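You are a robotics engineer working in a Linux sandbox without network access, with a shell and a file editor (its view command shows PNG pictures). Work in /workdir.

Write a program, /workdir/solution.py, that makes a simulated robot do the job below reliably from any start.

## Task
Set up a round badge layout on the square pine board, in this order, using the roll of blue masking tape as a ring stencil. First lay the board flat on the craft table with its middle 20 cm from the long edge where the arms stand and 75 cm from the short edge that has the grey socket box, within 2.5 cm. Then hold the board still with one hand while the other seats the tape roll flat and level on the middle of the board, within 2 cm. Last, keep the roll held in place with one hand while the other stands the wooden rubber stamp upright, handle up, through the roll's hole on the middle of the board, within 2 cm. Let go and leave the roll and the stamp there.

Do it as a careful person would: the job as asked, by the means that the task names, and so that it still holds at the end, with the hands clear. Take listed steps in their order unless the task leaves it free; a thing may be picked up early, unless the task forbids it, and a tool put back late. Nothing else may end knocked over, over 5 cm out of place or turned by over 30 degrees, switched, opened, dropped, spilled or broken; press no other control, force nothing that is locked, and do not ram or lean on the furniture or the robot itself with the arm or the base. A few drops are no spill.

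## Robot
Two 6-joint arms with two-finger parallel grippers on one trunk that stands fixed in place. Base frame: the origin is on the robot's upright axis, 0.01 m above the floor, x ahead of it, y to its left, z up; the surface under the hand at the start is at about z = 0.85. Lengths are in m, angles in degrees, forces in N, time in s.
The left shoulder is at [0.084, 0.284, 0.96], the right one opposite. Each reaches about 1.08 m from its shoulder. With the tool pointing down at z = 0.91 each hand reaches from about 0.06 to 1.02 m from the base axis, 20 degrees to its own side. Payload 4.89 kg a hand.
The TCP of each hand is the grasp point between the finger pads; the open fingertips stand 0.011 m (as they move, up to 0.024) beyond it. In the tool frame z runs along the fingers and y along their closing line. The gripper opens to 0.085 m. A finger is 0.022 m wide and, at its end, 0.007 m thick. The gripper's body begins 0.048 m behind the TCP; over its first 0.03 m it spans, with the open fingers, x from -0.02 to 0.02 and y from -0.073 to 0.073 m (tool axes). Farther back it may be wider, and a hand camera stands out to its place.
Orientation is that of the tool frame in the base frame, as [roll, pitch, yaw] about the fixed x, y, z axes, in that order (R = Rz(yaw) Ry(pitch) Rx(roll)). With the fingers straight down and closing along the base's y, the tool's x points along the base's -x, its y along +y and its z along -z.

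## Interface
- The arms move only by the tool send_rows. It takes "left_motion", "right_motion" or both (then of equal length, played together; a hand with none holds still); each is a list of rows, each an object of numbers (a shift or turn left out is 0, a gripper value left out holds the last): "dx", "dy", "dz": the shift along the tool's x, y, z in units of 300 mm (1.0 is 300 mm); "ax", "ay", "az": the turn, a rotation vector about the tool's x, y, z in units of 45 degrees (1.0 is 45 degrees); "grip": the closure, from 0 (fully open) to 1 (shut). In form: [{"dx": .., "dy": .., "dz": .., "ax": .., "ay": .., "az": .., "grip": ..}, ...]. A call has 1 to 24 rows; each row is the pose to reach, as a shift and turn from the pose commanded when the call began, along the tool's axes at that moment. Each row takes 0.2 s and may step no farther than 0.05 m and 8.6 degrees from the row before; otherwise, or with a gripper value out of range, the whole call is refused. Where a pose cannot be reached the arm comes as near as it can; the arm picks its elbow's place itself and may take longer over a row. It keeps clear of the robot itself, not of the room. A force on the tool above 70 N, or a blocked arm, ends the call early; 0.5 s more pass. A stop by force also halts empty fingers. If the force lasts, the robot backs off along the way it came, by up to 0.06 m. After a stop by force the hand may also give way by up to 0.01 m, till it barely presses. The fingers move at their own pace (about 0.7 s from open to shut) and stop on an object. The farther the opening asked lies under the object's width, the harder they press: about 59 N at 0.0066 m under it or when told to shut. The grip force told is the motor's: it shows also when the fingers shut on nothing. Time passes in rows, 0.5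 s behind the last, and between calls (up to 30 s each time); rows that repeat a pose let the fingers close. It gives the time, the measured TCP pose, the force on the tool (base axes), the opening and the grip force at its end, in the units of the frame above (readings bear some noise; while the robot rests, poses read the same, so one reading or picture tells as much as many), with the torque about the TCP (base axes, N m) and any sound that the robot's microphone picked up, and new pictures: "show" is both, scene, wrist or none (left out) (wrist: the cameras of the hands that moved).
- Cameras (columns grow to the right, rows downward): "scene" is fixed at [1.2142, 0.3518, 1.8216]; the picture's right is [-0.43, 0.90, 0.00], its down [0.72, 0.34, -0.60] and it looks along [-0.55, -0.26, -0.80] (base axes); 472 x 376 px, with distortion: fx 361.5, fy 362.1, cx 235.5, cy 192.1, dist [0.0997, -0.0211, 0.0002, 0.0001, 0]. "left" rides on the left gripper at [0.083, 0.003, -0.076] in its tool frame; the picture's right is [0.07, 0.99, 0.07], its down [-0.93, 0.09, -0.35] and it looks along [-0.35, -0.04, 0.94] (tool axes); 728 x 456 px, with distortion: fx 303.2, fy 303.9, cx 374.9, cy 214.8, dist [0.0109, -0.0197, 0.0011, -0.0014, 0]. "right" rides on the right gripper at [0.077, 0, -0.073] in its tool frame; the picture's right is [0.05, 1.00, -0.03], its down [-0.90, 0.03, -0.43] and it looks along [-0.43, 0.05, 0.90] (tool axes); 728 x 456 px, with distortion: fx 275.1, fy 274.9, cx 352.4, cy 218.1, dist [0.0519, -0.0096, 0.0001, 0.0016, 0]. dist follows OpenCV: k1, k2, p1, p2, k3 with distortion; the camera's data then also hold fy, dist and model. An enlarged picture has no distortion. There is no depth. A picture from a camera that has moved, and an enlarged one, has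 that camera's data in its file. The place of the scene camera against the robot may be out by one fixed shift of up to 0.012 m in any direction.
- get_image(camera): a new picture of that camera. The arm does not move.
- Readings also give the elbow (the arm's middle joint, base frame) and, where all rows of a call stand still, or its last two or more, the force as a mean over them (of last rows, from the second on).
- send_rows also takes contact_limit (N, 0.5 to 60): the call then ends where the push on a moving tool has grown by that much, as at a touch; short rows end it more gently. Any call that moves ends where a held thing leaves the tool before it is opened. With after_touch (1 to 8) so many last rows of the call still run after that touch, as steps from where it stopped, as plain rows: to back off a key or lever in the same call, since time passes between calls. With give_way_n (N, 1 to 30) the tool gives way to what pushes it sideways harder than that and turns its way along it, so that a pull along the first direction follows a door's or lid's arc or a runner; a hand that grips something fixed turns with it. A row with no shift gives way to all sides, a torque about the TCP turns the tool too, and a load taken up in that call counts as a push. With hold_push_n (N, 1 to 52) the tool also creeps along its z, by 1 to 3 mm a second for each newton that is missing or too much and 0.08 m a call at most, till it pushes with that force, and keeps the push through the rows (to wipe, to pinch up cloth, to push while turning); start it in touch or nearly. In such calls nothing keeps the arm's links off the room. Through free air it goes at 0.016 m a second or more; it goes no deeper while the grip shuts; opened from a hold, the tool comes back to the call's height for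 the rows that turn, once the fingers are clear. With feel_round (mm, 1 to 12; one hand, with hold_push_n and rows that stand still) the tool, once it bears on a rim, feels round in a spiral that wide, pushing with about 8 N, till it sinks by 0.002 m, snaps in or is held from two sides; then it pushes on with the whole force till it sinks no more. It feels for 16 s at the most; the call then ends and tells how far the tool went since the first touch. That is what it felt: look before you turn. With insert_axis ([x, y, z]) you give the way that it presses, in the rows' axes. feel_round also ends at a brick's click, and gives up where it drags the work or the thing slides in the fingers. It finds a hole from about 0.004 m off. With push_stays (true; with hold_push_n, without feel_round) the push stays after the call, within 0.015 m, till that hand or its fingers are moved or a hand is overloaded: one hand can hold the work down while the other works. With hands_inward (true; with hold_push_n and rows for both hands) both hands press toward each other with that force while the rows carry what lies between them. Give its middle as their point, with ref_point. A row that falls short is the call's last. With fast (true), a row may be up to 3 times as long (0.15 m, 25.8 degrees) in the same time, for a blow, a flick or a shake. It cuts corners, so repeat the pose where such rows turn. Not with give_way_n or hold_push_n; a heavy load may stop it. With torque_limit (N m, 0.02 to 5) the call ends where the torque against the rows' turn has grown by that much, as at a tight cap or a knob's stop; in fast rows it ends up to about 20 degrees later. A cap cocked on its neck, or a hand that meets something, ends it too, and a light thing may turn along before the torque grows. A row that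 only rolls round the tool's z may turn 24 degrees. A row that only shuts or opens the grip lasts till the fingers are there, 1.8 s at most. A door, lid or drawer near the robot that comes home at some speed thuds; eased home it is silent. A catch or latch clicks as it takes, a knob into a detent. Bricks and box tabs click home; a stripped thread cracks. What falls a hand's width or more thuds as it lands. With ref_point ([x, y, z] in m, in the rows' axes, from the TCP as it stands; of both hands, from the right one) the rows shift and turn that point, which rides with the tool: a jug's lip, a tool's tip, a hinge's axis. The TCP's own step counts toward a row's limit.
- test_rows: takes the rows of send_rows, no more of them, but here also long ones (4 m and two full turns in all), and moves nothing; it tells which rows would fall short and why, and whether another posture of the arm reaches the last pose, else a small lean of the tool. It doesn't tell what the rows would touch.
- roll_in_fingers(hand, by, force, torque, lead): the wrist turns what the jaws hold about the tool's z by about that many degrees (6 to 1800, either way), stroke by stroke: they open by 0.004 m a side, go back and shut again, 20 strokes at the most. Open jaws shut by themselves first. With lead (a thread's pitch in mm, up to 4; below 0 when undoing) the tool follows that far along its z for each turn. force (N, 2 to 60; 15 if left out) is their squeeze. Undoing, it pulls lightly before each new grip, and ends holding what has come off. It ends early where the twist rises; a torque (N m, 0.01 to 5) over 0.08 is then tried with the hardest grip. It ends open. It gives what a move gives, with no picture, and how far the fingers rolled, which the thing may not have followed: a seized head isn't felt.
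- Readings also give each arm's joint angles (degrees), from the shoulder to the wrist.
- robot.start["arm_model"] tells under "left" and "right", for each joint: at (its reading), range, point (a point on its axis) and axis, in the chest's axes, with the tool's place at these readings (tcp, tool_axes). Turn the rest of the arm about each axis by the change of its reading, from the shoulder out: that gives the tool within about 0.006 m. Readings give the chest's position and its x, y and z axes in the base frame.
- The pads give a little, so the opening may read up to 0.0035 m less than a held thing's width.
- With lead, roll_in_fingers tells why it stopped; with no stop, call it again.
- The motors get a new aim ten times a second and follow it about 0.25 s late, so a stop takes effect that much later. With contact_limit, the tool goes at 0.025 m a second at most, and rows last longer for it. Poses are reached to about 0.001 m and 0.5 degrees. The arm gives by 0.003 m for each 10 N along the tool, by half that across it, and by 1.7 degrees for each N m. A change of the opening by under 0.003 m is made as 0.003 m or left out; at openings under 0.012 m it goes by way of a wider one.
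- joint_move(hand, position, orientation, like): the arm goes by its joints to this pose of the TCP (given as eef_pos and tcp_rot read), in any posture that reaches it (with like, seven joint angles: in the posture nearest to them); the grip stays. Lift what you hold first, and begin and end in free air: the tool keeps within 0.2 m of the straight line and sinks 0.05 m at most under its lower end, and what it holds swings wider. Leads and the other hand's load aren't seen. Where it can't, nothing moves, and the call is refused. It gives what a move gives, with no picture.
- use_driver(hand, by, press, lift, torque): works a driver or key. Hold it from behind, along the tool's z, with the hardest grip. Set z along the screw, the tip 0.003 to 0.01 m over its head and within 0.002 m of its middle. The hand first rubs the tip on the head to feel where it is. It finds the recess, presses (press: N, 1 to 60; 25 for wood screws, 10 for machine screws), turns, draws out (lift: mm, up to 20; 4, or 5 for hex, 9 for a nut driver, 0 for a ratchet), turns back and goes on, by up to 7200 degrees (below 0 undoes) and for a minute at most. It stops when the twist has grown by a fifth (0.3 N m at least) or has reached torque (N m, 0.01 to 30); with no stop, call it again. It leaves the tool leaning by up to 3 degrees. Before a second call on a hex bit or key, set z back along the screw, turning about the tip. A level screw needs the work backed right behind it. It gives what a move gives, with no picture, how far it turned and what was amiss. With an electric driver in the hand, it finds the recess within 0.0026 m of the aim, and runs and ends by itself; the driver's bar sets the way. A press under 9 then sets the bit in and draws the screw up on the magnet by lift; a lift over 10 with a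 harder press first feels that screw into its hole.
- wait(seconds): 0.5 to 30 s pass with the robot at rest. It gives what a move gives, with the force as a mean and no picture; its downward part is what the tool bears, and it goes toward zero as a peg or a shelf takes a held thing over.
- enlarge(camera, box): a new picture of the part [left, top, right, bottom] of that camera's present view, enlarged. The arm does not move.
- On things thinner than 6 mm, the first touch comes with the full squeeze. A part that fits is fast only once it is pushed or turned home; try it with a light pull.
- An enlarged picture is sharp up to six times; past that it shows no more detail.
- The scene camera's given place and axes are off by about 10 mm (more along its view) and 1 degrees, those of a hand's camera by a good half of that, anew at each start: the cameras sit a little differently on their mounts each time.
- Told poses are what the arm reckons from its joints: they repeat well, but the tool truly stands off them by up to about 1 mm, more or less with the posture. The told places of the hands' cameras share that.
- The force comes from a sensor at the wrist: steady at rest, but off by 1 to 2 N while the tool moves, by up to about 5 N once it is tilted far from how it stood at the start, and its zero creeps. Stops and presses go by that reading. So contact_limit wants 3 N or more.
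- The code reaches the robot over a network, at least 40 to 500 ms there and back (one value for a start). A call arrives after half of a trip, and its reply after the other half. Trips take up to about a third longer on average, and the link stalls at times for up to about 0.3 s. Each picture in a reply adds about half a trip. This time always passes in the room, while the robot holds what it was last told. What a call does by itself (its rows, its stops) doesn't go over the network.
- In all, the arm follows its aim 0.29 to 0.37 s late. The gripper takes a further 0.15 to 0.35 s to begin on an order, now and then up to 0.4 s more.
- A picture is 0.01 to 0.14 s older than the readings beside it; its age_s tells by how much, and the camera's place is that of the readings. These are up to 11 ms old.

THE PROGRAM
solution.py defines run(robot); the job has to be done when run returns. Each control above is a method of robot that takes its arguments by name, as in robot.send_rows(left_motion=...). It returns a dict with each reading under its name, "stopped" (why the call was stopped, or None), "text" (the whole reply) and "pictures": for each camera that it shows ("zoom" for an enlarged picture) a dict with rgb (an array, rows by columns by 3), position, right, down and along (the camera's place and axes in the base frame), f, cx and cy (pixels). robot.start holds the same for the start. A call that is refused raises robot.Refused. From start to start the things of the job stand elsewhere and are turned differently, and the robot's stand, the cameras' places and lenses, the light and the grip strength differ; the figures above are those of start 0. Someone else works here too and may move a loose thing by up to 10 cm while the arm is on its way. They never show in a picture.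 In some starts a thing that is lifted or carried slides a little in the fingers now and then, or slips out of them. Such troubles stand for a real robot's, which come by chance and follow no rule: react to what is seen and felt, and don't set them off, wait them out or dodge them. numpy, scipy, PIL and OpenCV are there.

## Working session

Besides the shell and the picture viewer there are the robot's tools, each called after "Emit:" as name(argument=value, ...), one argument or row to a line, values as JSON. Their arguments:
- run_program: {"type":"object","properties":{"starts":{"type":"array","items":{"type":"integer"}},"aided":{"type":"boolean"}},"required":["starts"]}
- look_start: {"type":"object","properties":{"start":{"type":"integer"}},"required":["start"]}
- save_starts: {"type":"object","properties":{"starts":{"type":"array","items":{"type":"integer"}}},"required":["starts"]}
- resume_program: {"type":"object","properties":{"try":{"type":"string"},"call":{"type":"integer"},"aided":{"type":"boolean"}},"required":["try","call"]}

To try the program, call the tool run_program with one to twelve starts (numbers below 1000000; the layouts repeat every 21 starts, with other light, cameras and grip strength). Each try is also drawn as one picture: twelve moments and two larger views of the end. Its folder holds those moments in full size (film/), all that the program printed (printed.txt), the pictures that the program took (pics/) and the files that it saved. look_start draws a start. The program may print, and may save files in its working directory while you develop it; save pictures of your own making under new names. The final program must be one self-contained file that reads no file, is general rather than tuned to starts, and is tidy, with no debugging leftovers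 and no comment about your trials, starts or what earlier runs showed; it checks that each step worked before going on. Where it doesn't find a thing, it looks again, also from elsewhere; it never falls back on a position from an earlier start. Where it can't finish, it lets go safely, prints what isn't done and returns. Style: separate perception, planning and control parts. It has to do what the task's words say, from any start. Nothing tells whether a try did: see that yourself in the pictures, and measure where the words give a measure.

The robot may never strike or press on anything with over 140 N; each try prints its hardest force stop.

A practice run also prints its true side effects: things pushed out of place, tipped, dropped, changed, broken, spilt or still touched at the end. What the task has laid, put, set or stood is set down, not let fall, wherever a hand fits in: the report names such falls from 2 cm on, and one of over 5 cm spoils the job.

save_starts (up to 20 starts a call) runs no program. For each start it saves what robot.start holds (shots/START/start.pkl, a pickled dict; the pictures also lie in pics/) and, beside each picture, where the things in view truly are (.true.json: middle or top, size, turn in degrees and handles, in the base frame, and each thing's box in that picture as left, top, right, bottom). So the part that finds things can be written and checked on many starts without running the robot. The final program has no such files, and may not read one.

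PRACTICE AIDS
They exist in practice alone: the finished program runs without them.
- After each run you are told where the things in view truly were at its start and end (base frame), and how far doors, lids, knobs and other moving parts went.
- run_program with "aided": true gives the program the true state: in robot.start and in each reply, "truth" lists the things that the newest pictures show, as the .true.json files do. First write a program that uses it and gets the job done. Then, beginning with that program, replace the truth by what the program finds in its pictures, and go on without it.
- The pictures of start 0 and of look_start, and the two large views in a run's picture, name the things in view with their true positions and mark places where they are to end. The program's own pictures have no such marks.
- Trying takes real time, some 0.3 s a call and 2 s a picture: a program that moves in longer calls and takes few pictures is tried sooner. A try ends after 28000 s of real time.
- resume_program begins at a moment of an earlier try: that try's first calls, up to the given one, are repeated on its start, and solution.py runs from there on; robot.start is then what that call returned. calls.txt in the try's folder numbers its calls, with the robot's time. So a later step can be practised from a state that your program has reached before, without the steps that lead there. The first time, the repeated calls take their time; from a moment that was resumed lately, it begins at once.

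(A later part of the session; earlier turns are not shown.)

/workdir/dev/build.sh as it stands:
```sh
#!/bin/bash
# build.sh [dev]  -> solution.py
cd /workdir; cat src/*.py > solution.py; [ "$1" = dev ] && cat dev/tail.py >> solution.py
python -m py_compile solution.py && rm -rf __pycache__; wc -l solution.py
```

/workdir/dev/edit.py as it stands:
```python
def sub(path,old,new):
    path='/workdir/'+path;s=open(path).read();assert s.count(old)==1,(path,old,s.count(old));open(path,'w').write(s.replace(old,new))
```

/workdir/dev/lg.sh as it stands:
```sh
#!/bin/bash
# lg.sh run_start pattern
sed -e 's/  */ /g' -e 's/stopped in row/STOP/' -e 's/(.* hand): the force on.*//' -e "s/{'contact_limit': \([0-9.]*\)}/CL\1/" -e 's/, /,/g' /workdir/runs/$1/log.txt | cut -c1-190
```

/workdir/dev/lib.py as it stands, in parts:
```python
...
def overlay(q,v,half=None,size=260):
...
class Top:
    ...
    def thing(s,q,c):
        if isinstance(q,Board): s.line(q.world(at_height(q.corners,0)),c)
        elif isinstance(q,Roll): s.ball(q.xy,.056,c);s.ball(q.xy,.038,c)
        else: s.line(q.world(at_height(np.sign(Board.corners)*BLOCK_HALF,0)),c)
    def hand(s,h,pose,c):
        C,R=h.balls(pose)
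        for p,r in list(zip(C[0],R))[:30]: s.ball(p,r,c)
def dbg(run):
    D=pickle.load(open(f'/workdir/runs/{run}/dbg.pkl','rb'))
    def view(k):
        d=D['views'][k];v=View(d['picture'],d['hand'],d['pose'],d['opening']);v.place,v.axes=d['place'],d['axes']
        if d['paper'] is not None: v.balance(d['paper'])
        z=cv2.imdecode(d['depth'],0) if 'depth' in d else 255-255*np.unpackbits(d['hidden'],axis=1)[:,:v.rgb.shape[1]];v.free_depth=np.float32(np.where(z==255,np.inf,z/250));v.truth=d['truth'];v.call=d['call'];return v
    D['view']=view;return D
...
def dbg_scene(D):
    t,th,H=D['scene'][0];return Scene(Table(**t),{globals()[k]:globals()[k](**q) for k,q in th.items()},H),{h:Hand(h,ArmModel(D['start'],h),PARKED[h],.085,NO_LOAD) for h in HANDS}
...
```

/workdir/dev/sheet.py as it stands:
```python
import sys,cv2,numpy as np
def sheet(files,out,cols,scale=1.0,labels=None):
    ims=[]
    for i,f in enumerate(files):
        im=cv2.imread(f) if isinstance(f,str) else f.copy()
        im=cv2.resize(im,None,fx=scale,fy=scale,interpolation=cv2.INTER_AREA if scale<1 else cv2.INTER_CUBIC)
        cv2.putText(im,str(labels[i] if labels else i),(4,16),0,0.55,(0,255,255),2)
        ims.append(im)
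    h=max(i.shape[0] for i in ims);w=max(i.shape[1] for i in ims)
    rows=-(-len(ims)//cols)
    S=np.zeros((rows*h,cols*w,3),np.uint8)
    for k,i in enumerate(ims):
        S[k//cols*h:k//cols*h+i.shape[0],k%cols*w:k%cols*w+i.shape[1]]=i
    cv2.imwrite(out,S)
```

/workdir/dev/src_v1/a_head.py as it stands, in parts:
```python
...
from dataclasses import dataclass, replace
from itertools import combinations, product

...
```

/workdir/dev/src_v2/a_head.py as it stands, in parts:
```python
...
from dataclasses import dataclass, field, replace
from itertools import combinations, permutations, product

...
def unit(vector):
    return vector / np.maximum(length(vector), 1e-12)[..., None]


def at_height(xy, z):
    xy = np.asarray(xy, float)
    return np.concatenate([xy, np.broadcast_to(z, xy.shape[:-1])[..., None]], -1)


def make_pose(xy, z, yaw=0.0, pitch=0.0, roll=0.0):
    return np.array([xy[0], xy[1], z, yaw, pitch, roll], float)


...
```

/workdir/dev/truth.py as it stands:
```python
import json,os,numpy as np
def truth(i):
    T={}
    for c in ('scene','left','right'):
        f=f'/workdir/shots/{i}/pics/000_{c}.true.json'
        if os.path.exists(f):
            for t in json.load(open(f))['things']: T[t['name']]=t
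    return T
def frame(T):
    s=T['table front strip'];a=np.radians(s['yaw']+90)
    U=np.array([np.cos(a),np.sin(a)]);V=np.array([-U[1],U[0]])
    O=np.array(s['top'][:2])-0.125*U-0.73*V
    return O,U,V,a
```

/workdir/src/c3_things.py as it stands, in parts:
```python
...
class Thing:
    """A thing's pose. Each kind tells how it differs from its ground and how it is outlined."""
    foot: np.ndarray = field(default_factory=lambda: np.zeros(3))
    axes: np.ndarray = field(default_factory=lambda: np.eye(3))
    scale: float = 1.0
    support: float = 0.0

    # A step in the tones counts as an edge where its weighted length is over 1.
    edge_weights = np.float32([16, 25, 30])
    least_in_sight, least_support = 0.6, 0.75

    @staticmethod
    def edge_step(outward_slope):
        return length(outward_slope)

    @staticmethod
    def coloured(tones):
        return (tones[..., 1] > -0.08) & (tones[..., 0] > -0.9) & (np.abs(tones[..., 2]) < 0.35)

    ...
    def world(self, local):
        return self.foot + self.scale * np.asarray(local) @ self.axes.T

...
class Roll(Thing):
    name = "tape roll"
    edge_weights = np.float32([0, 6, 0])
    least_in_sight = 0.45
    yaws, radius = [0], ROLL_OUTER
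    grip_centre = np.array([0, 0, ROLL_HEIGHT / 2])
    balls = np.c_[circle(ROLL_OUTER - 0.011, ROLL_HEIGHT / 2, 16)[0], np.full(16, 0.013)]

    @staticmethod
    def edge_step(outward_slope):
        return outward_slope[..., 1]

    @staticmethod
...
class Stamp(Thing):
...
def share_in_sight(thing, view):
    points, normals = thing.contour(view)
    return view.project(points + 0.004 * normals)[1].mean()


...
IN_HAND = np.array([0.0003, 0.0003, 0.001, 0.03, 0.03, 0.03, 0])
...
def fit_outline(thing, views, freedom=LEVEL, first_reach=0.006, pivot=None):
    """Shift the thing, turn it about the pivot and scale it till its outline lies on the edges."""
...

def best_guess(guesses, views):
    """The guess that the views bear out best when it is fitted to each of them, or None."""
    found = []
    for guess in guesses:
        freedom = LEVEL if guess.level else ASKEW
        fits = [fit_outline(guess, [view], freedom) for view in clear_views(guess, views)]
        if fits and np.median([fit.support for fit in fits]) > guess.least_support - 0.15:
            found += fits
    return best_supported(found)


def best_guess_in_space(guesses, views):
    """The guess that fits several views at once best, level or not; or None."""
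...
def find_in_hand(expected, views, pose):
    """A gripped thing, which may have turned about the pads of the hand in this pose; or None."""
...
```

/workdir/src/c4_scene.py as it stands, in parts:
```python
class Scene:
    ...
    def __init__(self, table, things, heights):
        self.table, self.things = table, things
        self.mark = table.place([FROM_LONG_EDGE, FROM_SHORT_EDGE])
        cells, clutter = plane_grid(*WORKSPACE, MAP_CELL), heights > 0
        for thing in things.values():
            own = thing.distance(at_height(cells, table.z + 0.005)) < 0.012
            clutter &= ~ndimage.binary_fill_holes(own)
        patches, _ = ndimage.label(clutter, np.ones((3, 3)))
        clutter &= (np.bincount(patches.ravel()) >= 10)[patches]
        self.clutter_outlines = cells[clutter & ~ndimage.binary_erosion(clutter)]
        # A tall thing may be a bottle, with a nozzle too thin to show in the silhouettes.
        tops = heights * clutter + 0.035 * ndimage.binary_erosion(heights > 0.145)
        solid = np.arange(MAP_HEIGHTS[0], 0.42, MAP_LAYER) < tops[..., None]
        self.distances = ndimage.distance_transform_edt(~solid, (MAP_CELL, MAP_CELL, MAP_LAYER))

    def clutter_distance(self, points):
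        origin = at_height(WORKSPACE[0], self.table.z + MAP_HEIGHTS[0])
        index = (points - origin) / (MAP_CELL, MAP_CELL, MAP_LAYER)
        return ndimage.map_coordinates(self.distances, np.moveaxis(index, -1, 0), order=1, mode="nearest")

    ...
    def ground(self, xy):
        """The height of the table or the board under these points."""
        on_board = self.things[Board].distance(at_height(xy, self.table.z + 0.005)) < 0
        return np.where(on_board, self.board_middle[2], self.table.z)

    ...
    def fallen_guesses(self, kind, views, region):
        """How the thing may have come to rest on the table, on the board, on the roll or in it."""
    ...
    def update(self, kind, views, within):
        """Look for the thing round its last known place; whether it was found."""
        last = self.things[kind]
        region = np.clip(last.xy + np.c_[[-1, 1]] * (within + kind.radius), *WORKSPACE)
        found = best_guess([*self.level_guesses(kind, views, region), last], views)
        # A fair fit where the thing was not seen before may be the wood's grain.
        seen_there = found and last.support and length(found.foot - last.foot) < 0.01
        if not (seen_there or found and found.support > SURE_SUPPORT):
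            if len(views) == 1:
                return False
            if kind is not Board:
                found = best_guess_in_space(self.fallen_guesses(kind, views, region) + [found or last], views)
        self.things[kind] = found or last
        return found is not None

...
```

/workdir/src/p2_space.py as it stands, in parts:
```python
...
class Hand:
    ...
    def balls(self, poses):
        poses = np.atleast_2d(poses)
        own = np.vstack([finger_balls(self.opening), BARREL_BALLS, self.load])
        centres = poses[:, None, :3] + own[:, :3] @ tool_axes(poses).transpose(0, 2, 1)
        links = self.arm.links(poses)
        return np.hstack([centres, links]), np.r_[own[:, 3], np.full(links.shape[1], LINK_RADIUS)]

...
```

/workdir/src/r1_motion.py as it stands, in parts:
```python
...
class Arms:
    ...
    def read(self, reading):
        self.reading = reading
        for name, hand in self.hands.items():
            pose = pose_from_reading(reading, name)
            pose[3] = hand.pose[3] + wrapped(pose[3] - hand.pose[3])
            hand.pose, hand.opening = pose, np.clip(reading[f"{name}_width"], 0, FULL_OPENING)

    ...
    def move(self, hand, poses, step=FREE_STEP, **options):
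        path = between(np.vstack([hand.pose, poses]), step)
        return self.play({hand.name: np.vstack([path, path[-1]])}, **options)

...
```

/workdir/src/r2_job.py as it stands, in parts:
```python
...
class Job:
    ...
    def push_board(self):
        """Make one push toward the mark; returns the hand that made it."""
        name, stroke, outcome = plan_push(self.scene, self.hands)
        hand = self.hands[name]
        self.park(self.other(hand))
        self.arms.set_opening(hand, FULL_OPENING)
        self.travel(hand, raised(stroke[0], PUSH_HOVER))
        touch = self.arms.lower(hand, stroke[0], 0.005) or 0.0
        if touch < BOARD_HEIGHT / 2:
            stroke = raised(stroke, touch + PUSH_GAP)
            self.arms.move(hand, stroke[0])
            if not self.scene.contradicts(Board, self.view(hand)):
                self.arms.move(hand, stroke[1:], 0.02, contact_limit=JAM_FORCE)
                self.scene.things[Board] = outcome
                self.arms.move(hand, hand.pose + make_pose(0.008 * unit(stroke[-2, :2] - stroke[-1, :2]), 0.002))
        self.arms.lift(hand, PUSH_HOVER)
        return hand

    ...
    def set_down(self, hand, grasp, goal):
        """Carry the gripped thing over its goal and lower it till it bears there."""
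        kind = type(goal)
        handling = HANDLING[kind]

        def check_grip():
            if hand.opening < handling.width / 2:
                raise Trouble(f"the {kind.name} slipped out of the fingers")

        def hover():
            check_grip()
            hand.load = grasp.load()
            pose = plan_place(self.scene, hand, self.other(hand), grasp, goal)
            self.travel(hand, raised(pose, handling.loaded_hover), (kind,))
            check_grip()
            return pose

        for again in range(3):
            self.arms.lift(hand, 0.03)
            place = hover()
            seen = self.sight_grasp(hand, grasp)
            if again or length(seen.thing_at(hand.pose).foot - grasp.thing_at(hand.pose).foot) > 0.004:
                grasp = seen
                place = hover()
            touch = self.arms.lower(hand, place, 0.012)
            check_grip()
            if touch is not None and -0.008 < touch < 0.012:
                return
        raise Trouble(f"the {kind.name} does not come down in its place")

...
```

```bash
cd /workdir && dev/lg.sh 021_start129 | grep -A22 'CARRY \[ 0.684' | cut -c1-150; python3 - <<'E'
exec(open('dev/lib.py').read())
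D=dbg('021_start129');sc,H=dbg_scene(D)
for u in D['updates']:
    if u[0]<=47: sc.things[globals()[u[1]]]=globals()[u[1]](**u[3])
h=H['left'];h.opening=.031;p=np.array([.68,-.147,.954,106.7,56.9,.1])
C,R=h.balls(p);print(np.c_[C[0],R,sc.clutter_distance(C[0])-R,C[0,:,2]-R-sc.table.z][20:].round(3))
sheet([D['view'](47).rgb[...,::-1]]+[cv2.imread(f) for f in sorted(glob.glob('runs/021_start129/pics/*scene.png'))[-3:-2]],'/workdir/view/a.png',2,1,['a','b'])
E
ls runs/021_start129/pics | grep scene.png
```

```text
CARRY [ 0.684 -0.09 0.923 81.5 -30.8 -0.4 ] -> [ 0.68 -0.146 0.974 106.758 57.014 -0.119] rise 0.003 edge 0.11
 #169 t457.2 l n24 g [ 0.693 -0.145 0.964 101.4 37.9 0. ] w0.0304 F[-0.3,1.4,-0.5] T[-0.17,-0.07,-0.06] oF0.3 
 #170 t459.4 l n6 g [ 0.68 -0.146 0.974 106.7 57.2 0. ] w0.0304 F[0.1,0.9,-1.4] T[-0.19,-0.11,-0.09] oF0.4 
INHAND v47 stamp used False q0.97 shift [0. 0. 0.] tilt 0.2 err [-0.7 1.8 -1.1] blind [-0.7 1.8 -1.1] truetilt 4 age 0
 #173 t462.5 l n22 g CL4.5 [ 0.68 -0.147 0.954 106.9 57.2 0. ] w0.0268 F[0.9,0.7,1.1] T[-0.18,-0.05,-0.11] oF0.2 STOP 8 
TOUCH 22.8
 #174 t464.4 l n5 g [ 0.68 -0.147 0.984 106.6 57.1 -0.4 ] w0.0268 F[-0.1,1.1,-1.1] T[-0.18,-0.1,-0.08] oF0.3 
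 #175 t466.5 l n5 g [ 0.68 -0.146 0.975 106.6 57.1 -0.4 ] w0.0268 F[0.2,1.5,-0.9] T[-0.18,-0.06,-0.11] oF0.2 
INHAND v48 stamp used False q0.97 shift [0. 0. 0.] tilt 0.2 err [ 0.2 -0. 21.3] blind [ 0.2 -0. 21.3] truetilt 6 age 0
 #178 t469.3 l n5 g [ 0.68 -0.146 0.975 107.1 56.7 0.2 ] w0.0268 F[0.0,0.8,-0.6] T[-0.09,-0.07,-0.07] oF0.3 
 #179 t471.6 l n22 g CL4.5 [ 0.679 -0.146 0.954 106.7 57.1 -0.3 ] w0.0264 F[0.3,0.9,0.6] T[-0.22,-0.08,-0.08] oF0.6 STOP 8 
TOUCH 22.9
 #180 t473.6 l n5 g [ 0.68 -0.146 0.984 106.6 57. -0.4 ] w0.0264 F[0.0,1.2,-1.5] T[-0.23,-0.11,-0.11] oF0.4 
 #181 t475.6 l n5 g [ 0.68 -0.146 0.974 106.6 57. -0.4 ] w0.0264 F[-0.1,1.2,-0.6] T[-0.11,-0.09,-0.06] oF0.1 
INHAND v49 stamp used False q0.97 shift [0. 0. 0.] tilt 0.2 err [-0.9 -0.8 21.9] blind [-0.9 -0.8 21.9] truetilt 6 age 0
 #184 t478.4 l n5 g [ 0.68 -0.146 0.974 107.2 57.3 0.4 ] w0.0264 F[-0.3,1.0,-0.9] T[-0.13,-0.12,-0.03] oF0.3 
 #185 t480.8 l n22 g CL4.5 [ 0.68 -0.147 0.954 106.7 56.9 0.1 ] w0.0264 F[0.2,0.8,0.8] T[-0.13,-0.1,-0.03] oF0.2 STOP 8 
TOUCH 22.9
TROUBLE in set_down the stamp does not come down in its place
CARRY [ 0.68 -0.147 0.954 106.7 56.9 0.1 ] -> [ 0.683 -0.09 0.935 81.5 -30.8 -0.4 ] rise 0.007 edge 0.10
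 #186 t485.0 l n23 g [ 0.721 -0.079 0.965 95. 8.5 -0.6 ] w0.0 F[-0.2,0.6,-1.4] T[-0.13,-0.07,-0.02] oF0.1 STOP 13 (left hand): the held thing left the
 #187 t486.8 l n24 g CL4.5 [ 0.721 -0.079 0.96 95.1 9.1 -0.6 ] w0.0 F[-0.4,-0.4,-0.6] T[0.02,-0.07,-0.02] oF0.3 STOP 5 
TOUCH 68.0
[[ 0.663 -0.091  0.992  0.024  0.228  0.103]
 [ 0.653 -0.055  1.017  0.043  0.238  0.109]
 [ 0.644 -0.027  1.036  0.043  0.245  0.128]
 [ 0.636  0.002  1.055  0.043  0.242  0.147]
 [ 0.627  0.03   1.074  0.043  0.244  0.166]
 [ 0.618  0.062  1.096  0.043  0.251  0.188]
 [ 0.651 -0.05   0.972  0.025  0.238  0.082]
 [ 0.645 -0.03   0.986  0.025  0.241  0.096]
 [ 0.672 -0.121  1.073  0.029  0.258  0.179]
 [ 0.662 -0.087  1.06   0.016  0.276  0.179]
 [ 0.595  0.058  1.058  0.05   0.233  0.143]
 [ 0.569  0.069  1.031  0.05   0.232  0.116]
 [ 0.542  0.08   1.003  0.05   0.237  0.088]
 [ 0.57   0.112  1.017  0.05   0.211  0.102]
 [ 0.586  0.149  1.017  0.05   0.193  0.102]
 [ 0.601  0.186  1.017  0.05   0.18   0.102]
 [ 0.613  0.217  1.017  0.05   0.175  0.102]
 [ 0.572  0.212  1.047  0.05   0.224  0.132]
 [ 0.539  0.226  1.078  0.05   0.27   0.163]
 [ 0.506  0.239  1.108  0.05   0.317  0.193]
 [ 0.467  0.255  1.144  0.05   0.342  0.229]]
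000_scene.png
138_scene.png
209_scene.png
214_scene.png
220_scene.png
256_scene.png
```

View /workdir/view/a.png

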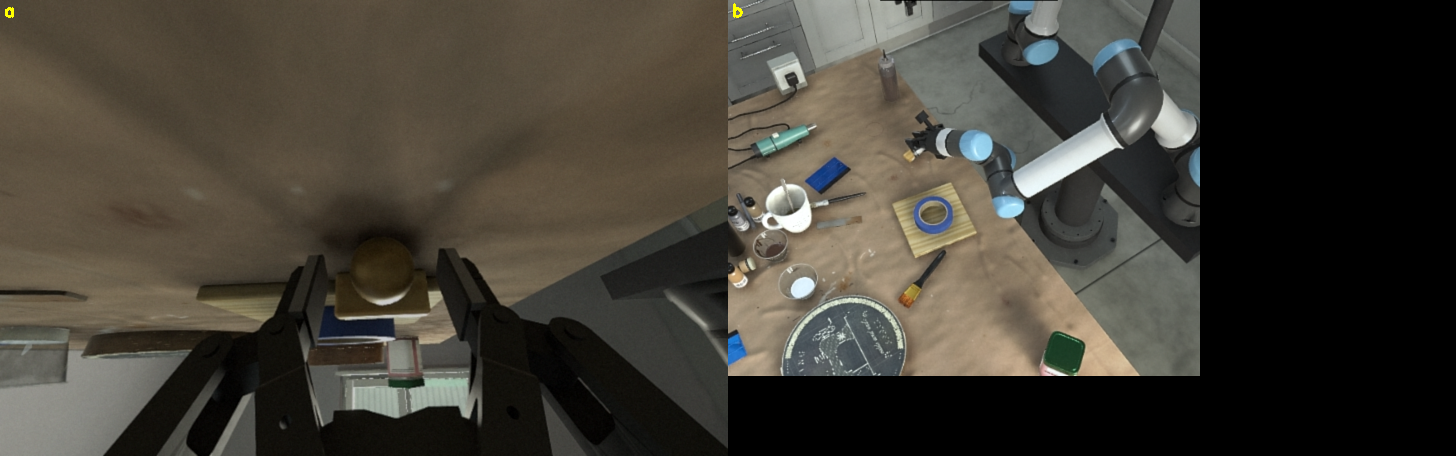

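```bash
cd /workdir && python3 - <<'E'
import sys;sys.path.insert(0,'dev')
from edit import sub
sub('src/a_head.py','combinations, permutations, product','combinations, product')
sub('src/c3_things.py','''    least_in_sight, least_support = 0.6, 0.75
''','''    least_in_sight, least_support, scale_error = 0.6, 0.75, 0.1
''')
sub('src/c3_things.py','''    least_in_sight = 0.45
''','''    least_in_sight, scale_error = 0.45, 0.02
''')
sub('src/c3_things.py','def best_guess(guesses, views):','def best_guess(guesses, views, most_scale=np.inf):')
sub('src/c3_things.py','''            found += fits
''','''            found += [fit for fit in fits if fit.scale < most_scale]
''')
sub('src/c4_scene.py','''        self.table, self.things = table, things
''','''        self.table, self.things = table, things
        # A thing that later looks larger than this lies higher than its ground.
        self.most_scales = {kind: thing.scale + kind.scale_error for kind, thing in things.items()}
''')
sub('src/c4_scene.py','last], views)\n        # A fair','last], views, self.most_scales[kind])\n        # A fair')
sub('src/r2_job.py','''            if touch is not None and -0.008 < touch < 0.012:
''','''            barely_held = hand.opening < handling.width - 0.003
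            if touch is not None and (-0.008 < touch < 0.012 or barely_held):
''')
sub('src/r2_job.py','''                self.arms.move(hand, hand.pose + make_pose(0.008 * unit(stroke[-2, :2] - stroke[-1, :2]), 0.002))
''','''                back = unit(stroke[-2, :2] - stroke[-1, :2])
                self.arms.move(hand, hand.pose + make_pose(0.008 * back, 0.002))
''')
sub('src/c4_scene.py','''                found = best_guess_in_space(self.fallen_guesses(kind, views, region) + [found or last], views)
''','''                guesses = [*self.fallen_guesses(kind, views, region), found or last]
                found = best_guess_in_space(guesses, views)
''')
E
cat > dev/t_tilted.py <<'E'
exec(open('/workdir/dev/lib.py').read())
for run in '019_start100 019_start107 019_start108 019_start111 019_start112 021_start123 021_start124'.split():
    D=dbg(run);sc,H=dbg_scene(D);U=D['updates']
    def T(k): return D['views'][k]['truth'].get('masking tape')
    ks=[u[0] for u in U if u[1]=='Roll' and T(u[0]) and T(u[0]).get('tilt',0)>5][:2]
    for u in U:
        if u[0]<ks[0]: sc.things[globals()[u[1]]]=globals()[u[1]](**u[3])
    c=np.array(T(ks[0])['centre']);sc.things[Roll]=Roll(at_height(c[:2]+.01,sc.table.z))
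    V=[D['view'](k) for k in ks];out=[run]
    for vs in (V[:1],V[1:],V,V[1:]):
        r=sc.update(Roll,vs,.1);q=sc.things[Roll]
        out.append(f"T{q.tilt:.0f} s{q.scale:.3f} q{q.support:.2f} {((q.world([0,0,.0125])-c)*1000).round(0)}" if r else '-')
    print(*out,sep=' | ')
E
python3 dev/t_tilted.py
```

```text
019_start100 | - | - | T8 s1.000 q1.00 [ 0. -0.  1.] | T8 s1.000 q1.00 [-0. -0.  1.]
019_start107 | - | - | T6 s1.000 q0.99 [ 1. -1.  2.] | T6 s1.000 q1.00 [ 1. -1.  2.]
019_start108 | - | - | T6 s1.000 q1.00 [ 0. -1.  1.] | T7 s1.000 q1.00 [ 0. -0.  1.]
019_start111 | T0 s1.019 q0.95 [-0. -1. -5.] | - | T0 s1.019 q0.95 [-0. -1. -5.] | -
019_start112 | - | - | T6 s1.000 q1.00 [-1. -0.  1.] | T7 s1.000 q1.00 [-1. -0.  1.]
021_start123 | - | - | T8 s1.000 q1.00 [ 0. -1. -1.] | T8 s1.000 q1.00 [ 0. -1. -1.]
021_start124 | - | - | T7 s1.000 q1.00 [-0.  1. -2.] | T8 s1.000 q1.00 [-0.  2. -2.]
```

```bash
cd /workdir && dev/build.sh && python3 dev/lint.py; dev/build.sh dev; ls runs/021_start129; cp -r src dev/src_v3
```

```text
1798 solution.py
unused local score likely_places
unused local eye outline
unused run
1861 solution.py
calls.txt
dbg.pkl
film
film.png
log.txt
pics
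printed.txt
solution.py
```

Emit:
run_program(
  starts=[131,132,133,134,135,136,137,138,139,140,141,142],
  aided=true,
)

```text
start 131: the program ran to its end; ended at 241 s after 106 calls; force stops 0; side effects: none; picture: runs/022_start131/film.png
truly, at the start (base frame, m): square pine plaque middle [0.716, 0.112, 0.875], turned -118.0 degrees; table front strip top [0.745, 0.017, 0.869], turned -95.0 degrees; masking tape middle [0.71, -0.224, 0.881], turned -121.0 degrees; rubber stamp middle [0.802, -0.544, 0.908], turned -78.0 degrees; dark blue felt squeegee middle [0.972, -0.31, 0.871], turned -132.0 degrees; heat tool plug middle [0.906, -0.672, 0.941], turned 175.0 degrees
truly, at the end (base frame, m): square pine plaque middle [0.823, 0.031, 0.875], turned -126.0 degrees; table front strip top [0.745, 0.017, 0.869], turned -95.0 degrees; masking tape middle [0.821, 0.031, 0.893], turned -120.0 degrees; rubber stamp middle [0.822, 0.031, 0.92], turned -38.0 degrees
truly, parts that move: heat tool switch slides from 0 (shut) to 9 (open) mm: 0 at the start, 0 to 0 on the way, 0 at the end
Done: the board is on its mark, with the tape roll and the stamp on its middle.

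start 132: the program ran to its end; ended at 296 s after 118 calls; force stops 0; side effects: none; picture: runs/022_start132/film.png
truly, at the start (base frame, m): square pine plaque middle [0.727, 0.267, 0.861], turned -86.0 degrees; table front strip top [0.736, 0.07, 0.855], turned -85.0 degrees; masking tape middle [0.842, -0.15, 0.867], turned -1.0 degrees; rubber stamp middle [0.775, -0.375, 0.894], turned -86.0 degrees
truly, at the end (base frame, m): square pine plaque middle [0.801, 0.09, 0.861], turned -87.0 degrees; table front strip top [0.736, 0.07, 0.855], turned -85.0 degrees; masking tape middle [0.803, 0.09, 0.879], turned -1.0 degrees; rubber stamp middle [0.804, 0.09, 0.906], turned -40.0 degrees; lid middle [0.859, 0.526, 0.962], turned 110.0 degrees; glue bottle nozzle cap middle [0.918, -0.502, 1.057], turned 95.0 degrees
truly, parts that move: heat tool switch slides from 0 (shut) to 9 (open) mm: 0 at the start, 0 to 0 on the way, 0 at the end
Done: the board is on its mark, with the tape roll and the stamp on its middle.

start 133: the program ran to its end; ended at 310 s after 120 calls; force stops 0; side effects: none; picture: runs/022_start133/film.png
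truly, at the start (base frame, m): square pine plaque middle [0.733, 0.268, 0.874], turned 89.0 degrees; table front strip top [0.725, -0.044, 0.868], turned -93.0 degrees; masking tape middle [0.802, -0.504, 0.881], turned -94.0 degrees; rubber stamp middle [0.711, -0.543, 0.907], turned -97.0 degrees; mug middle [0.677, -0.282, 0.919], turned -113.0 degrees; dark blue felt squeegee middle [0.936, -0.328, 0.871], turned -156.0 degrees
truly, at the end (base frame, m): square pine plaque middle [0.793, -0.034, 0.874], turned 89.0 degrees; table front strip top [0.725, -0.044, 0.868], turned -93.0 degrees; masking tape middle [0.793, -0.035, 0.893], turned -94.0 degrees; rubber stamp middle [0.794, -0.034, 0.919], turned -50.0 degrees; mug middle [0.677, -0.282, 0.919], turned -113.0 degrees
truly, parts that move: heat tool switch slides from 0 (shut) to 9 (open) mm: 0 at the start, 0 to 0 on the way, 0 at the end
Done: the board is on its mark, with the tape roll and the stamp on its middle.

start 134: the program ran to its end; ended at 275 s after 116 calls; force stops 0; side effects: none; picture: runs/022_start134/film.png
truly, at the start (base frame, m): square pine plaque middle [0.718, 0.242, 0.858], turned 108.0 degrees; table front strip top [0.697, -0.042, 0.852], turned -94.0 degrees; masking tape middle [0.797, -0.233, 0.865], turned 173.0 degrees; rubber stamp middle [0.653, -0.252, 0.891], turned -76.0 degrees; glue bottle nozzle cap middle [0.688, -0.382, 1.055], turned -16.0 degrees; big white glue bottle middle [0.688, -0.382, 0.946], turned -16.0 degrees
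truly, at the end (base frame, m): square pine plaque middle [0.773, -0.031, 0.858], turned 108.0 degrees; table front strip top [0.697, -0.042, 0.852], turned -94.0 degrees; masking tape middle [0.772, -0.032, 0.877], turned -147.0 degrees; rubber stamp middle [0.771, -0.034, 0.903], turned -40.0 degrees; glue bottle nozzle cap middle [0.688, -0.382, 1.055], turned -16.0 degrees; big white glue bottle middle [0.688, -0.382, 0.946], turned -16.0 degrees; mug middle [0.795, 0.523, 0.901], turned -8.0 degrees
truly, parts that move: heat tool switch slides from 0 (shut) to 9 (open) mm: 0 at the start, 0 to 0 on the way, 0 at the end
Done: the board is on its mark, with the tape roll and the stamp on its middle.

start 135: the program ran to its end; ended at 275 s after 113 calls; force stops 0; side effects: none; picture: runs/022_start135/film.png
truly, at the start (base frame, m): square pine plaque middle [0.796, 0.382, 0.87], turned -179.0 degrees; table front strip top [0.744, 0.008, 0.864], turned -88.0 degrees; masking tape middle [0.723, -0.326, 0.876], turned -35.0 degrees; rubber stamp middle [0.775, -0.45, 0.903], turned -74.0 degrees; stain bottle nozzle cap middle [0.787, -0.166, 1.04], turned 133.0 degrees; brown stain squeeze bottle middle [0.789, -0.164, 0.944], turned 133.0 degrees; wide flat glue brush middle [0.933, 0.155, 0.87], turned 74.0 degrees; lid middle [0.669, 0.649, 0.972], turned 139.0 degrees; tea tin middle [0.669, 0.649, 0.921], turned 139.0 degrees
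truly, at the end (base frame, m): square pine plaque middle [0.812, 0.027, 0.87], turned -174.0 degrees; table front strip top [0.744, 0.008, 0.864], turned -88.0 degrees; masking tape middle [0.81, 0.025, 0.888], turned -34.0 degrees; rubber stamp middle [0.811, 0.026, 0.915], turned -40.0 degrees; lid middle [0.669, 0.649, 0.972], turned 139.0 degrees; tea tin middle [0.669, 0.649, 0.921], turned 139.0 degrees; stain bottle nozzle cap middle [0.787, -0.166, 1.04], turned 133.0 degrees
truly, parts that move: heat tool switch slides from 0 (shut) to 9 (open) mm: 0 at the start, 0 to 0 on the way, 0 at the end
Done: the board is on its mark, with the tape roll and the stamp on its middle.

start 136: the program ran to its end; ended at 286 s after 124 calls; force stops 0; side effects: none; picture: runs/022_start136/film.png
truly, at the start (base frame, m): square pine plaque middle [0.771, 0.35, 0.859], turned 88.0 degrees; table front strip top [0.682, 0.01, 0.853], turned -94.0 degrees; masking tape middle [0.637, -0.156, 0.865], turned -127.0 degrees; rubber stamp middle [0.723, -0.578, 0.892], turned -113.0 degrees; dark blue felt squeegee middle [0.872, -0.281, 0.855], turned -82.0 degrees
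truly, at the end (base frame, m): square pine plaque middle [0.749, 0.023, 0.859], turned 92.0 degrees; table front strip top [0.682, 0.01, 0.853], turned -94.0 degrees; masking tape middle [0.748, 0.022, 0.877], turned -127.0 degrees; rubber stamp middle [0.749, 0.023, 0.904], turned -80.0 degrees
truly, parts that move: heat tool switch slides from 0 (shut) to 9 (open) mm: 0 at the start, 0 to 0 on the way, 0 at the end
Done: the board is on its mark, with the tape roll and the stamp on its middle.

start 137: the program ran to its end; ended at 298 s after 122 calls; force stops 0; side effects: none; picture: runs/022_start137/film.png
truly, at the start (base frame, m): square pine plaque middle [0.737, 0.461, 0.867], turned 74.0 degrees; table front strip top [0.693, 0.051, 0.861], turned -87.0 degrees; masking tape middle [0.647, -0.177, 0.873], turned -35.0 degrees; rubber stamp middle [0.659, -0.488, 0.9], turned -80.0 degrees; glue stick middle [0.675, -0.341, 0.909], turned 170.0 degrees; ink bottle cap middle [0.831, -0.187, 0.985], turned -76.0 degrees; black ink bottle middle [0.831, -0.187, 0.925], turned -76.0 degrees
truly, at the end (base frame, m): square pine plaque middle [0.766, 0.069, 0.867], turned 114.0 degrees; table front strip top [0.693, 0.051, 0.861], turned -87.0 degrees; masking tape middle [0.766, 0.069, 0.885], turned -35.0 degrees; rubber stamp middle [0.764, 0.069, 0.912], turned -38.0 degrees; glue stick middle [0.675, -0.341, 0.909], turned 170.0 degrees; ink bottle cap middle [0.831, -0.187, 0.985], turned -76.0 degrees
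truly, parts that move: heat tool switch slides from 0 (shut) to 9 (open) mm: 0 at the start, 0 to 0 on the way, 0 at the end
Done: the board is on its mark, with the tape roll and the stamp on its middle.

start 138: the program ran to its end; ended at 348 s after 133 calls; force stops 0; side effects: none; picture: runs/022_start138/film.png
truly, at the start (base frame, m): 
truly, at the end (base frame, m): square pine plaque middle [0.785, 0.064, 0.874], turned -149.0 degrees; table front strip top [0.706, 0.042, 0.868], turned -92.0 degrees; masking tape middle [0.784, 0.063, 0.893], turned 6.0 degrees; rubber stamp middle [0.784, 0.062, 0.919], turned -45.0 degrees; lid middle [0.671, -0.602, 0.981], turned 164.0 degrees; tea tin middle [0.671, -0.602, 0.927], turned 164.0 degrees; wood stain tin middle [0.76, 0.683, 0.927], turned -16.0 degrees
truly, parts that move: heat tool switch slides from 0 (shut) to 9 (open) mm: 0 at the start, 0 to 0 on the way, 0 at the end
Done: the board is on its mark, with the tape roll and the stamp on its middle.

start 139: the program ran to its end; ended at 451 s after 167 calls; force stops 0; side effects: none; picture: runs/022_start139/film.png
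truly, at the start (base frame, m): square pine plaque middle [0.66, 0.316, 0.867], turned -18.0 degrees; table front strip top [0.675, 0.035, 0.861], turned -92.0 degrees; masking tape middle [0.668, -0.182, 0.874], turned -88.0 degrees; rubber stamp middle [0.632, -0.331, 0.9], turned -104.0 degrees; glue stick middle [0.724, 0.496, 0.91], turned -164.0 degrees; ink bottle cap middle [0.886, 0.386, 0.985], turned 107.0 degrees; black ink bottle middle [0.886, 0.386, 0.925], turned 107.0 degrees; wide flat glue brush middle [0.88, 0.169, 0.867], turned -16.0 degrees; wood stain tin middle [0.606, -0.558, 0.92], turned 152.0 degrees
truly, at the end (base frame, m): square pine plaque middle [0.751, 0.049, 0.867], turned -6.0 degrees; table front strip top [0.675, 0.035, 0.861], turned -92.0 degrees; masking tape middle [0.751, 0.049, 0.886], turned -88.0 degrees; rubber stamp middle [0.749, 0.048, 0.912], turned -80.0 degrees; wood stain tin middle [0.606, -0.558, 0.92], turned 152.0 degrees; glue stick middle [0.724, 0.496, 0.91], turned -164.0 degrees; ink bottle cap middle [0.886, 0.386, 0.985], turned 107.0 degrees
truly, parts that move: heat tool switch slides from 0 (shut) to 9 (open) mm: 0 at the start, 0 to 0 on the way, 0 at the end
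Setback: the stamp does not come down in its place.
Done: the board is on its mark, with the tape roll and the stamp on its middle.

start 140: the program ran to its end; ended at 293 s after 116 calls; force stops 0; side effects: none; picture: runs/022_start140/film.png
truly, at the start (base frame, m): square pine plaque middle [0.717, 0.204, 0.866], turned -141.0 degrees; table front strip top [0.747, 0.08, 0.86], turned -83.0 degrees; masking tape middle [0.736, -0.226, 0.872], turned 14.0 degrees; rubber stamp middle [0.863, -0.441, 0.899], turned -79.0 degrees; stain bottle nozzle cap middle [0.649, 0.455, 1.036], turned -80.0 degrees; brown stain squeeze bottle middle [0.645, 0.454, 0.94], turned -80.0 degrees; glue stick middle [0.884, -0.296, 0.908], turned 47.0 degrees; glue bottle nozzle cap middle [0.906, -0.137, 1.062], turned -80.0 degrees; big white glue bottle middle [0.906, -0.137, 0.954], turned -80.0 degrees
truly, at the end (base frame, m): square pine plaque middle [0.811, 0.097, 0.866], turned -142.0 degrees; table front strip top [0.747, 0.08, 0.86], turned -83.0 degrees; masking tape middle [0.812, 0.096, 0.884], turned 16.0 degrees; rubber stamp middle [0.814, 0.097, 0.911], turned -50.0 degrees; stain bottle nozzle cap middle [0.649, 0.455, 1.036], turned -80.0 degrees; brown stain squeeze bottle middle [0.645, 0.454, 0.94], turned -80.0 degrees
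truly, parts that move: heat tool switch slides from 0 (shut) to 9 (open) mm: 0 at the start, 0 to 0 on the way, 0 at the end
Done: the board is on its mark, with the tape roll and the stamp on its middle.

start 141: the program did not end by itself; ended at 260 s after 99 calls; force stops 0; side effects: blue tape is still touched; stamp is still touched; picture: runs/022_start141/film.png
truly, at the start (base frame, m): square pine plaque middle [0.639, 0.294, 0.858], turned 89.0 degrees; table front strip top [0.68, -0.011, 0.852], turned -89.0 degrees; masking tape middle [0.657, -0.409, 0.865], turned -41.0 degrees; rubber stamp middle [0.657, -0.536, 0.891], turned -91.0 degrees; ink bottle cap middle [0.653, -0.204, 0.976], turned -39.0 degrees; black ink bottle middle [0.653, -0.204, 0.916], turned -39.0 degrees; dark blue felt squeegee middle [0.871, -0.269, 0.855], turned -128.0 degrees; round paint brush middle [0.964, -0.205, 0.86], turned -15.0 degrees; wood stain tin middle [0.681, 0.534, 0.911], turned 162.0 degrees; wide flat glue brush middle [0.865, 0.119, 0.858], turned -2.0 degrees
truly, at the end (base frame, m): square pine plaque middle [0.755, 0.004, 0.858], turned 79.0 degrees; table front strip top [0.68, -0.011, 0.852], turned -89.0 degrees; masking tape middle [0.754, 0.002, 0.877], turned -45.0 degrees; rubber stamp middle [0.758, -0.103, 0.944], turned -43.0 degrees; ink bottle cap middle [0.653, -0.204, 0.976], turned -39.0 degrees; wide flat glue brush middle [0.865, 0.119, 0.858], turned -2.0 degrees; black ink bottle middle [0.653, -0.204, 0.916], turned -39.0 degrees; dark blue felt squeegee middle [0.871, -0.269, 0.855], turned -128.0 degrees; round paint brush middle [0.964, -0.205, 0.86], turned -15.0 degrees; clear glue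 cup middle [1.092, 0.009, 0.883], turned -66.0 degrees; steel teaspoon middle [1.085, -0.217, 0.924], turned -103.0 degrees; paint stir stick middle [1.091, -0.086, 0.854], turned -120.0 degrees; white tea mug middle [1.106, -0.198, 0.911], turned -89.0 degrees; tea tin middle [0.89, 0.428, 0.909], turned 112.0 degrees; lid middle [0.89, 0.428, 0.96], turned 112.0 degrees; papered cheese box lid middle [1.132, 0.227, 0.867], turned -89.0 degrees
truly, parts that move: heat tool switch slides from 0 (shut) to 9 (open) mm: 0 at the start, 0 to 0 on the way, 0 at the end

start 142: the program ran to its end; ended at 258 s after 106 calls; force stops 0; side effects: none; picture: runs/022_start142/film.png
truly, at the start (base frame, m): square pine plaque middle [0.636, 0.289, 0.863], turned 4.0 degrees; table front strip top [0.672, 0.043, 0.857], turned -92.0 degrees; masking tape middle [0.771, -0.279, 0.87], turned 13.0 degrees; rubber stamp middle [0.612, -0.203, 0.896], turned -92.0 degrees; lid middle [0.913, 0.358, 0.963], turned 119.0 degrees; tea tin middle [0.913, 0.358, 0.913], turned 119.0 degrees; wide flat glue brush middle [0.944, 0.149, 0.863], turned 85.0 degrees
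truly, at the end (base frame, m): square pine plaque middle [0.749, 0.062, 0.863], turned 36.0 degrees; table front strip top [0.672, 0.043, 0.857], turned -92.0 degrees; masking tape middle [0.75, 0.062, 0.882], turned 13.0 degrees; rubber stamp middle [0.75, 0.062, 0.908], turned -36.0 degrees
truly, parts that move: heat tool switch slides from 0 (shut) to 9 (open) mm: 0 at the start, 0 to 0 on the way, 0 at the end
Done: the board is on its mark, with the tape roll and the stamp on its middle.
```

```bash
cd /workdir; ls -la --time-style=full-iso runs/022_start141 runs/022_start142 | cut -c24-; cat runs/022_start141/printed.txt; tail -5 runs/022_start141/calls.txt | cut -c1-200; dev/lg.sh 022_start141 | tail -12; grep -h cpu runs/022*/log.txt | tr '\n' ' '; df -h /workdir /tmp | cat; free -m; du -sh runs
```

```text
ent    4096 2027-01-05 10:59:06.953664170 +0000 .
ent    4096 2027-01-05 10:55:24.777654799 +0000 ..
ent    2025 1970-01-01 00:00:00.000000000 +0000 calls.txt
ent    4096 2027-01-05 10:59:06.905664168 +0000 film
ent 1382048 1970-01-01 00:00:00.000000000 +0000 film.png
ent   10140 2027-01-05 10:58:17.269662074 +0000 log.txt
ent    4096 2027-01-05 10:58:08.477360528 +0000 pics
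ent       0 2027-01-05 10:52:40.672175214 +0000 printed.txt
ent   87866 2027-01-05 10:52:40.354660387 +0000 solution.py



ent     4096 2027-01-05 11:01:31.537670268 +0000 .
ent     4096 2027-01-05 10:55:24.777654799 +0000 ..
ent     2174 1970-01-01 00:00:00.000000000 +0000 calls.txt
ent 37631290 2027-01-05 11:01:13.249669497 +0000 dbg.pkl
ent     4096 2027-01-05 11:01:31.521670267 +0000 film
ent  1375123 1970-01-01 00:00:00.000000000 +0000 film.png
ent    11200 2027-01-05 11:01:13.205669495 +0000 log.txt
ent     4096 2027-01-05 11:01:09.393990230 +0000 pics
ent       80 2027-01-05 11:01:09.657669345 +0000 printed.txt
ent    87866 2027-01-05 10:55:24.245146600 +0000 solution.py
95 248.4 s send_rows
96 248.6 s get_image
97 250.7 s send_rows
98 252.6 s send_rows
99 259.7 s send_rows
take right stamp
 #92 t238.2 r n3 g0.31 [ 0.783 -0.02 0.967 -45.1 20. 0.1 ] w0.058 F[1.3,-1.1,1.2] T[0.13,0.08,0.03] oF8.8 
 #93 t243.0 r n19 g [ 0.657 -0.536 0.988 -0.5 -10.1 0. ] w0.058 F[0.3,0.2,0.5] T[-0.02,0.04,0.01] oF8.8 
SEE v32 stamp [ 0.656 -0.536 0.853] yaw 89 s0.998 q0.88 T0 err [-1.2 -0. 1.4] 0d tilt 0 age 0
 #95 t248.4 r n18 g CL4.5 [ 0.655 -0.537 0.921 -0.6 -10.1 -0.1 ] w0.058 F[0.7,-0.5,0.7] T[0.05,0.1,0.03] oF8.5 
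TOUCH None
CONTRA v33 False stamp [ 0.656 -0.536 0.853] yaw 89 s0.998 q0.88 T0 err [-1.2 -0. 1.4] 0d tilt 0 age 0
 #97 t250.7 r n3 g1.0 [ 0.655 -0.537 0.922 -0.6 -9.8 0. ] w0.0311 F[-0.1,-0.5,0.7] T[0.07,0.03,0.02] oF8.7 
set_down right stamp
 #98 t252.6 r n5 g [ 0.655 -0.536 0.952 -0.6 -9.9 0. ] w0.0311 F[0.5,-0.4,-0.1] T[0.05,0.05,0.01] oF8.8 
ROUTE cost 0.0 max 2.4 end 2.4
CARRY [ 0.655 -0.536 0.952 -0.6 -9.9 0. ] -> [ 0.754 0.001 0.976 50.264 -9.8 0. ] rise 0.002 edge 0.09
cpu 26.55766229 cpu 26.11892874 cpu 28.526578771 cpu 27.019620067 cpu 27.246899121000002 cpu 30.077688467 cpu 32.941795699000004 cpu 28.273039165 cpu 44.479111224 cpu 25.944116928 cpu 26.026830935 Filesystem      Size  Used Avail Use% Mounted on
/dev/vda        252G  7.5G   74G  10% /
/dev/vda        252G  7.5G   74G  10% /
               total        used        free      shared  buff/cache   available
Mem:            3983         317        3690          13         198        3666
Swap:              0           0           0
5.7G	runs
```

```bash
cd /workdir && dev/lg.sh 022_start139 | awk '/take right stamp/{f=1} f' | sed -e 's/ T\[.*\] oF/ oF/' | head -52 | cut -c1-140
```

```text
take right stamp
 #92 t250.5 r n3 g0.31 [ 0.773 0.027 0.994 -30.2 19.9 9.8 ] w0.0584 F[-0.2,-1.2,0.8] oF8.0 
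 #93 t254.7 r n15 g [ 0.632 -0.331 0.995 -4.7 -10.1 0.1 ] w0.0584 F[-0.4,0.2,-0.1] oF7.9 
SEE v32 stamp [ 0.634 -0.332 0.861] yaw 75 s0.986 q0.95 T0 err [ 1.8 -0.9 -0. ] -1d tilt 0 age 0
 #95 t260.4 r n18 g CL4.5 [ 0.633 -0.332 0.929 -4.7 -10.1 0.1 ] w0.0584 F[-0.4,-0.5,0.3] oF7.9 
TOUCH None
CONTRA v33 False stamp [ 0.634 -0.332 0.861] yaw 75 s0.986 q0.95 T0 err [ 1.8 -0.9 -0. ] -1d tilt 0 age 0
 #97 t263.3 r n3 g1.0 [ 0.633 -0.332 0.929 -4.6 -9.7 -0.1 ] w0.0307 F[-0.5,-0.3,0.3] oF8.0 
set_down right stamp
 #98 t265.3 r n5 g [ 0.633 -0.332 0.959 -4.6 -9.7 -0.1 ] w0.0307 F[-0.2,-0.6,-0.8] oF8.0 
ROUTE cost 0.0 max 1.8 end 1.8
CARRY [ 0.633 -0.332 0.959 -4.6 -9.7 -0.1 ] -> [ 0.75 0.047 0.984 20.285 -9.7 -0.1 ] rise 0.006 edge 0.10
 #99 t272.5 r n23 g [ 0.75 0.047 0.986 20.2 -10.1 0.2 ] w0.0307 F[-0.3,-0.7,-0.4] oF8.2 
INHAND v34 stamp used True q0.78 shift [ 3.5 -1.6 1. ] tilt 3.8 err [2.8 0.3 0.3] blind [ 1.5 1.1 -0.5] truetilt 1 age 0
ROUTE cost 1.5 max 1.8 end 1.8
 #103 t278.6 r n5 g [ 0.75 0.047 0.983 20.4 -6.7 1.8 ] w0.0307 F[0.0,0.3,0.6] oF7.9 
 #104 t281.2 r n22 g CL4.5 [ 0.75 0.048 0.961 20.3 -6.7 2.3 ] w0.0307 F[0.2,-0.1,0.8] oF8.1 STOP 8 
TOUCH 20.3
 #105 t283.3 r n5 g [ 0.75 0.048 0.99 20.4 -6.7 2.3 ] w0.0307 F[0.1,-0.4,-0.3] oF8.0 
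ROUTE cost 0.7 max 1.8 end 1.8
 #106 t287.1 r n5 g [ 0.75 0.048 0.984 19.9 -6.7 2.3 ] w0.0307 F[-0.7,-0.1,0.2] oF7.9 
INHAND v36 stamp used True q0.82 shift [ 1.2 0.9 -0.5] tilt 2.6 err [ 3. -0.3 -0.4] blind [ 3.2 -0. 0.2] truetilt 4 age 0
ROUTE cost 1.8 max 1.9 end 1.8
 #110 t293.2 r n5 g [ 0.751 0.048 0.984 19.9 -4.4 1.3 ] w0.0307 F[0.1,-0.4,0.2] oF8.3 
 #111 t295.9 r n22 g CL4.5 [ 0.752 0.05 0.961 19.9 -4.5 1.3 ] w0.0307 F[0.3,0.3,0.9] oF8.3 STOP 9 
TOUCH 19.7
 #112 t297.9 r n5 g [ 0.752 0.049 0.991 19.9 -4.4 1.3 ] w0.0307 F[0.4,-0.5,-0.6] oF8.0 
ROUTE cost 0.9 max 1.8 end 1.8
 #113 t301.6 r n5 g [ 0.751 0.049 0.984 19.9 -4.4 1.3 ] w0.0307 F[-0.2,-0.3,0.2] oF8.0 
INHAND v38 stamp used True q0.85 shift [-0.5 -0.1 0.7] tilt 0.6 err [ 2. -0.7 0.2] blind [ 2.6 -0.3 -0.5] truetilt 6 age 0
ROUTE cost 1.8 max 1.8 end 1.8
 #117 t307.8 r n5 g [ 0.752 0.049 0.983 19.9 -3.6 1.2 ] w0.0307 F[-0.5,-0.4,0.3] oF7.9 
 #118 t310.4 r n22 g CL4.5 [ 0.752 0.05 0.961 19.9 -3.6 1.2 ] w0.0307 F[0.4,-0.4,0.3] oF8.0 STOP 8 
TOUCH 20.4
TROUBLE in set_down the stamp does not come down in its place
ROUTE cost 6.4 max 6.4 end 0.0
CARRY [ 0.752 0.05 0.961 19.9 -3.6 1.2 ] -> [ 0.633 -0.332 0.972 -4.6 -9.7 -0.1 ] rise 0.095 edge 0.10
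 #119 t317.8 r n24 g [ 0.677 -0.226 0.959 -6.5 -15.6 -0.1 ] w0.0307 F[0.1,-0.7,0.4] oF7.7 
 #120 t320.2 r n7 g [ 0.632 -0.332 0.972 -4.8 -9.8 -0.1 ] w0.0307 F[-0.6,0.2,-0.2] oF7.8 
 #121 t324.6 r n24 g CL4.5 [ 0.632 -0.332 0.929 -4.7 -9.9 -0.2 ] w0.0307 F[0.0,-0.2,0.5] oF7.9 STOP 17 
TOUCH 0.0
 #122 t326.8 r n3 g0.31 [ 0.632 -0.332 0.929 -4.7 -9.8 -0.1 ] w0.0584 F[-0.3,0.0,0.7] oF8.0 
 #123 t329.4 r n8 g [ 0.632 -0.331 0.994 -4.7 -9.8 -0.1 ] w0.0584 F[-0.6,0.8,0.0] oF8.0 
 #124 t331.3 l n4 g [ 0.781 0.102 0.939 -30.1 0. -42. ] w0.0 F[0.0,0.5,-1.2] oF-0.1 
TROUBLE in stand_stamp the stamp does not come down in its place
review
park right
 #125 t334.6 r n11 g [ 0.52 -0.441 1.19 0.3 -0.1 0.1 ] w0.0584 F[0.8,0.1,0.7] oF-1.6 
locate left board
 #126 t340.5 l n24 g [ 0.781 0.108 1.035 49.8 17.5 -4.7 ] w0.0 F[0.0,0.6,-0.8] oF0.0 
 #127 t342.6 l n5 g [ 0.781 0.109 1.048 59.8 20.2 -0.1 ] w0.0 F[0.2,0.5,-0.8] oF0.1 
 #128 t345.0 l n3 g0.0 [ 0.781 0.109 1.048 60.1 20.2 -0.1 ] w0.0851 F[0.2,0.6,-0.7] oF0.2 
```

```bash
cd /workdir && dev/lg.sh 022_start139 | grep -E 'INHAND|TOUCH [-0-9]' | tail -5 | cut -c1-130; python3 - <<'E'
exec(open('dev/lib.py').read())
D=dbg('022_start139');ims=[]
for g in D['grasps'][1:2]:
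    e=Stamp(**g[2]);V=[D['view'](g[0]),D['view'](g[0]+1)];q=find_in_hand(e,V,g[4])
    print([round(share_in_sight(e,v),2) for v in V],e.scale,fit_outline(e,V,IN_HAND,.005,g[4][:3]).support)
    for v in V: ims+=[overlay(e,v,size=340),overlay(q,v,size=340)]
sheet(ims,'/workdir/view/a.png',4,1,['blind','fit']*2)
E
```

```text
TOUCH 20.4
TOUCH 0.0
TOUCH -2.5
INHAND v46 stamp used True q0.89 shift [ 3.7 -0.6 0.9] tilt 3.5 err [3.2 0.4 0.6] blind [ 1.8 0.7 -0.2] truetilt 0 age 0
TOUCH 0.2
[np.float64(0.09), np.float64(0.58)] 0.9863500969365919 0.8
```

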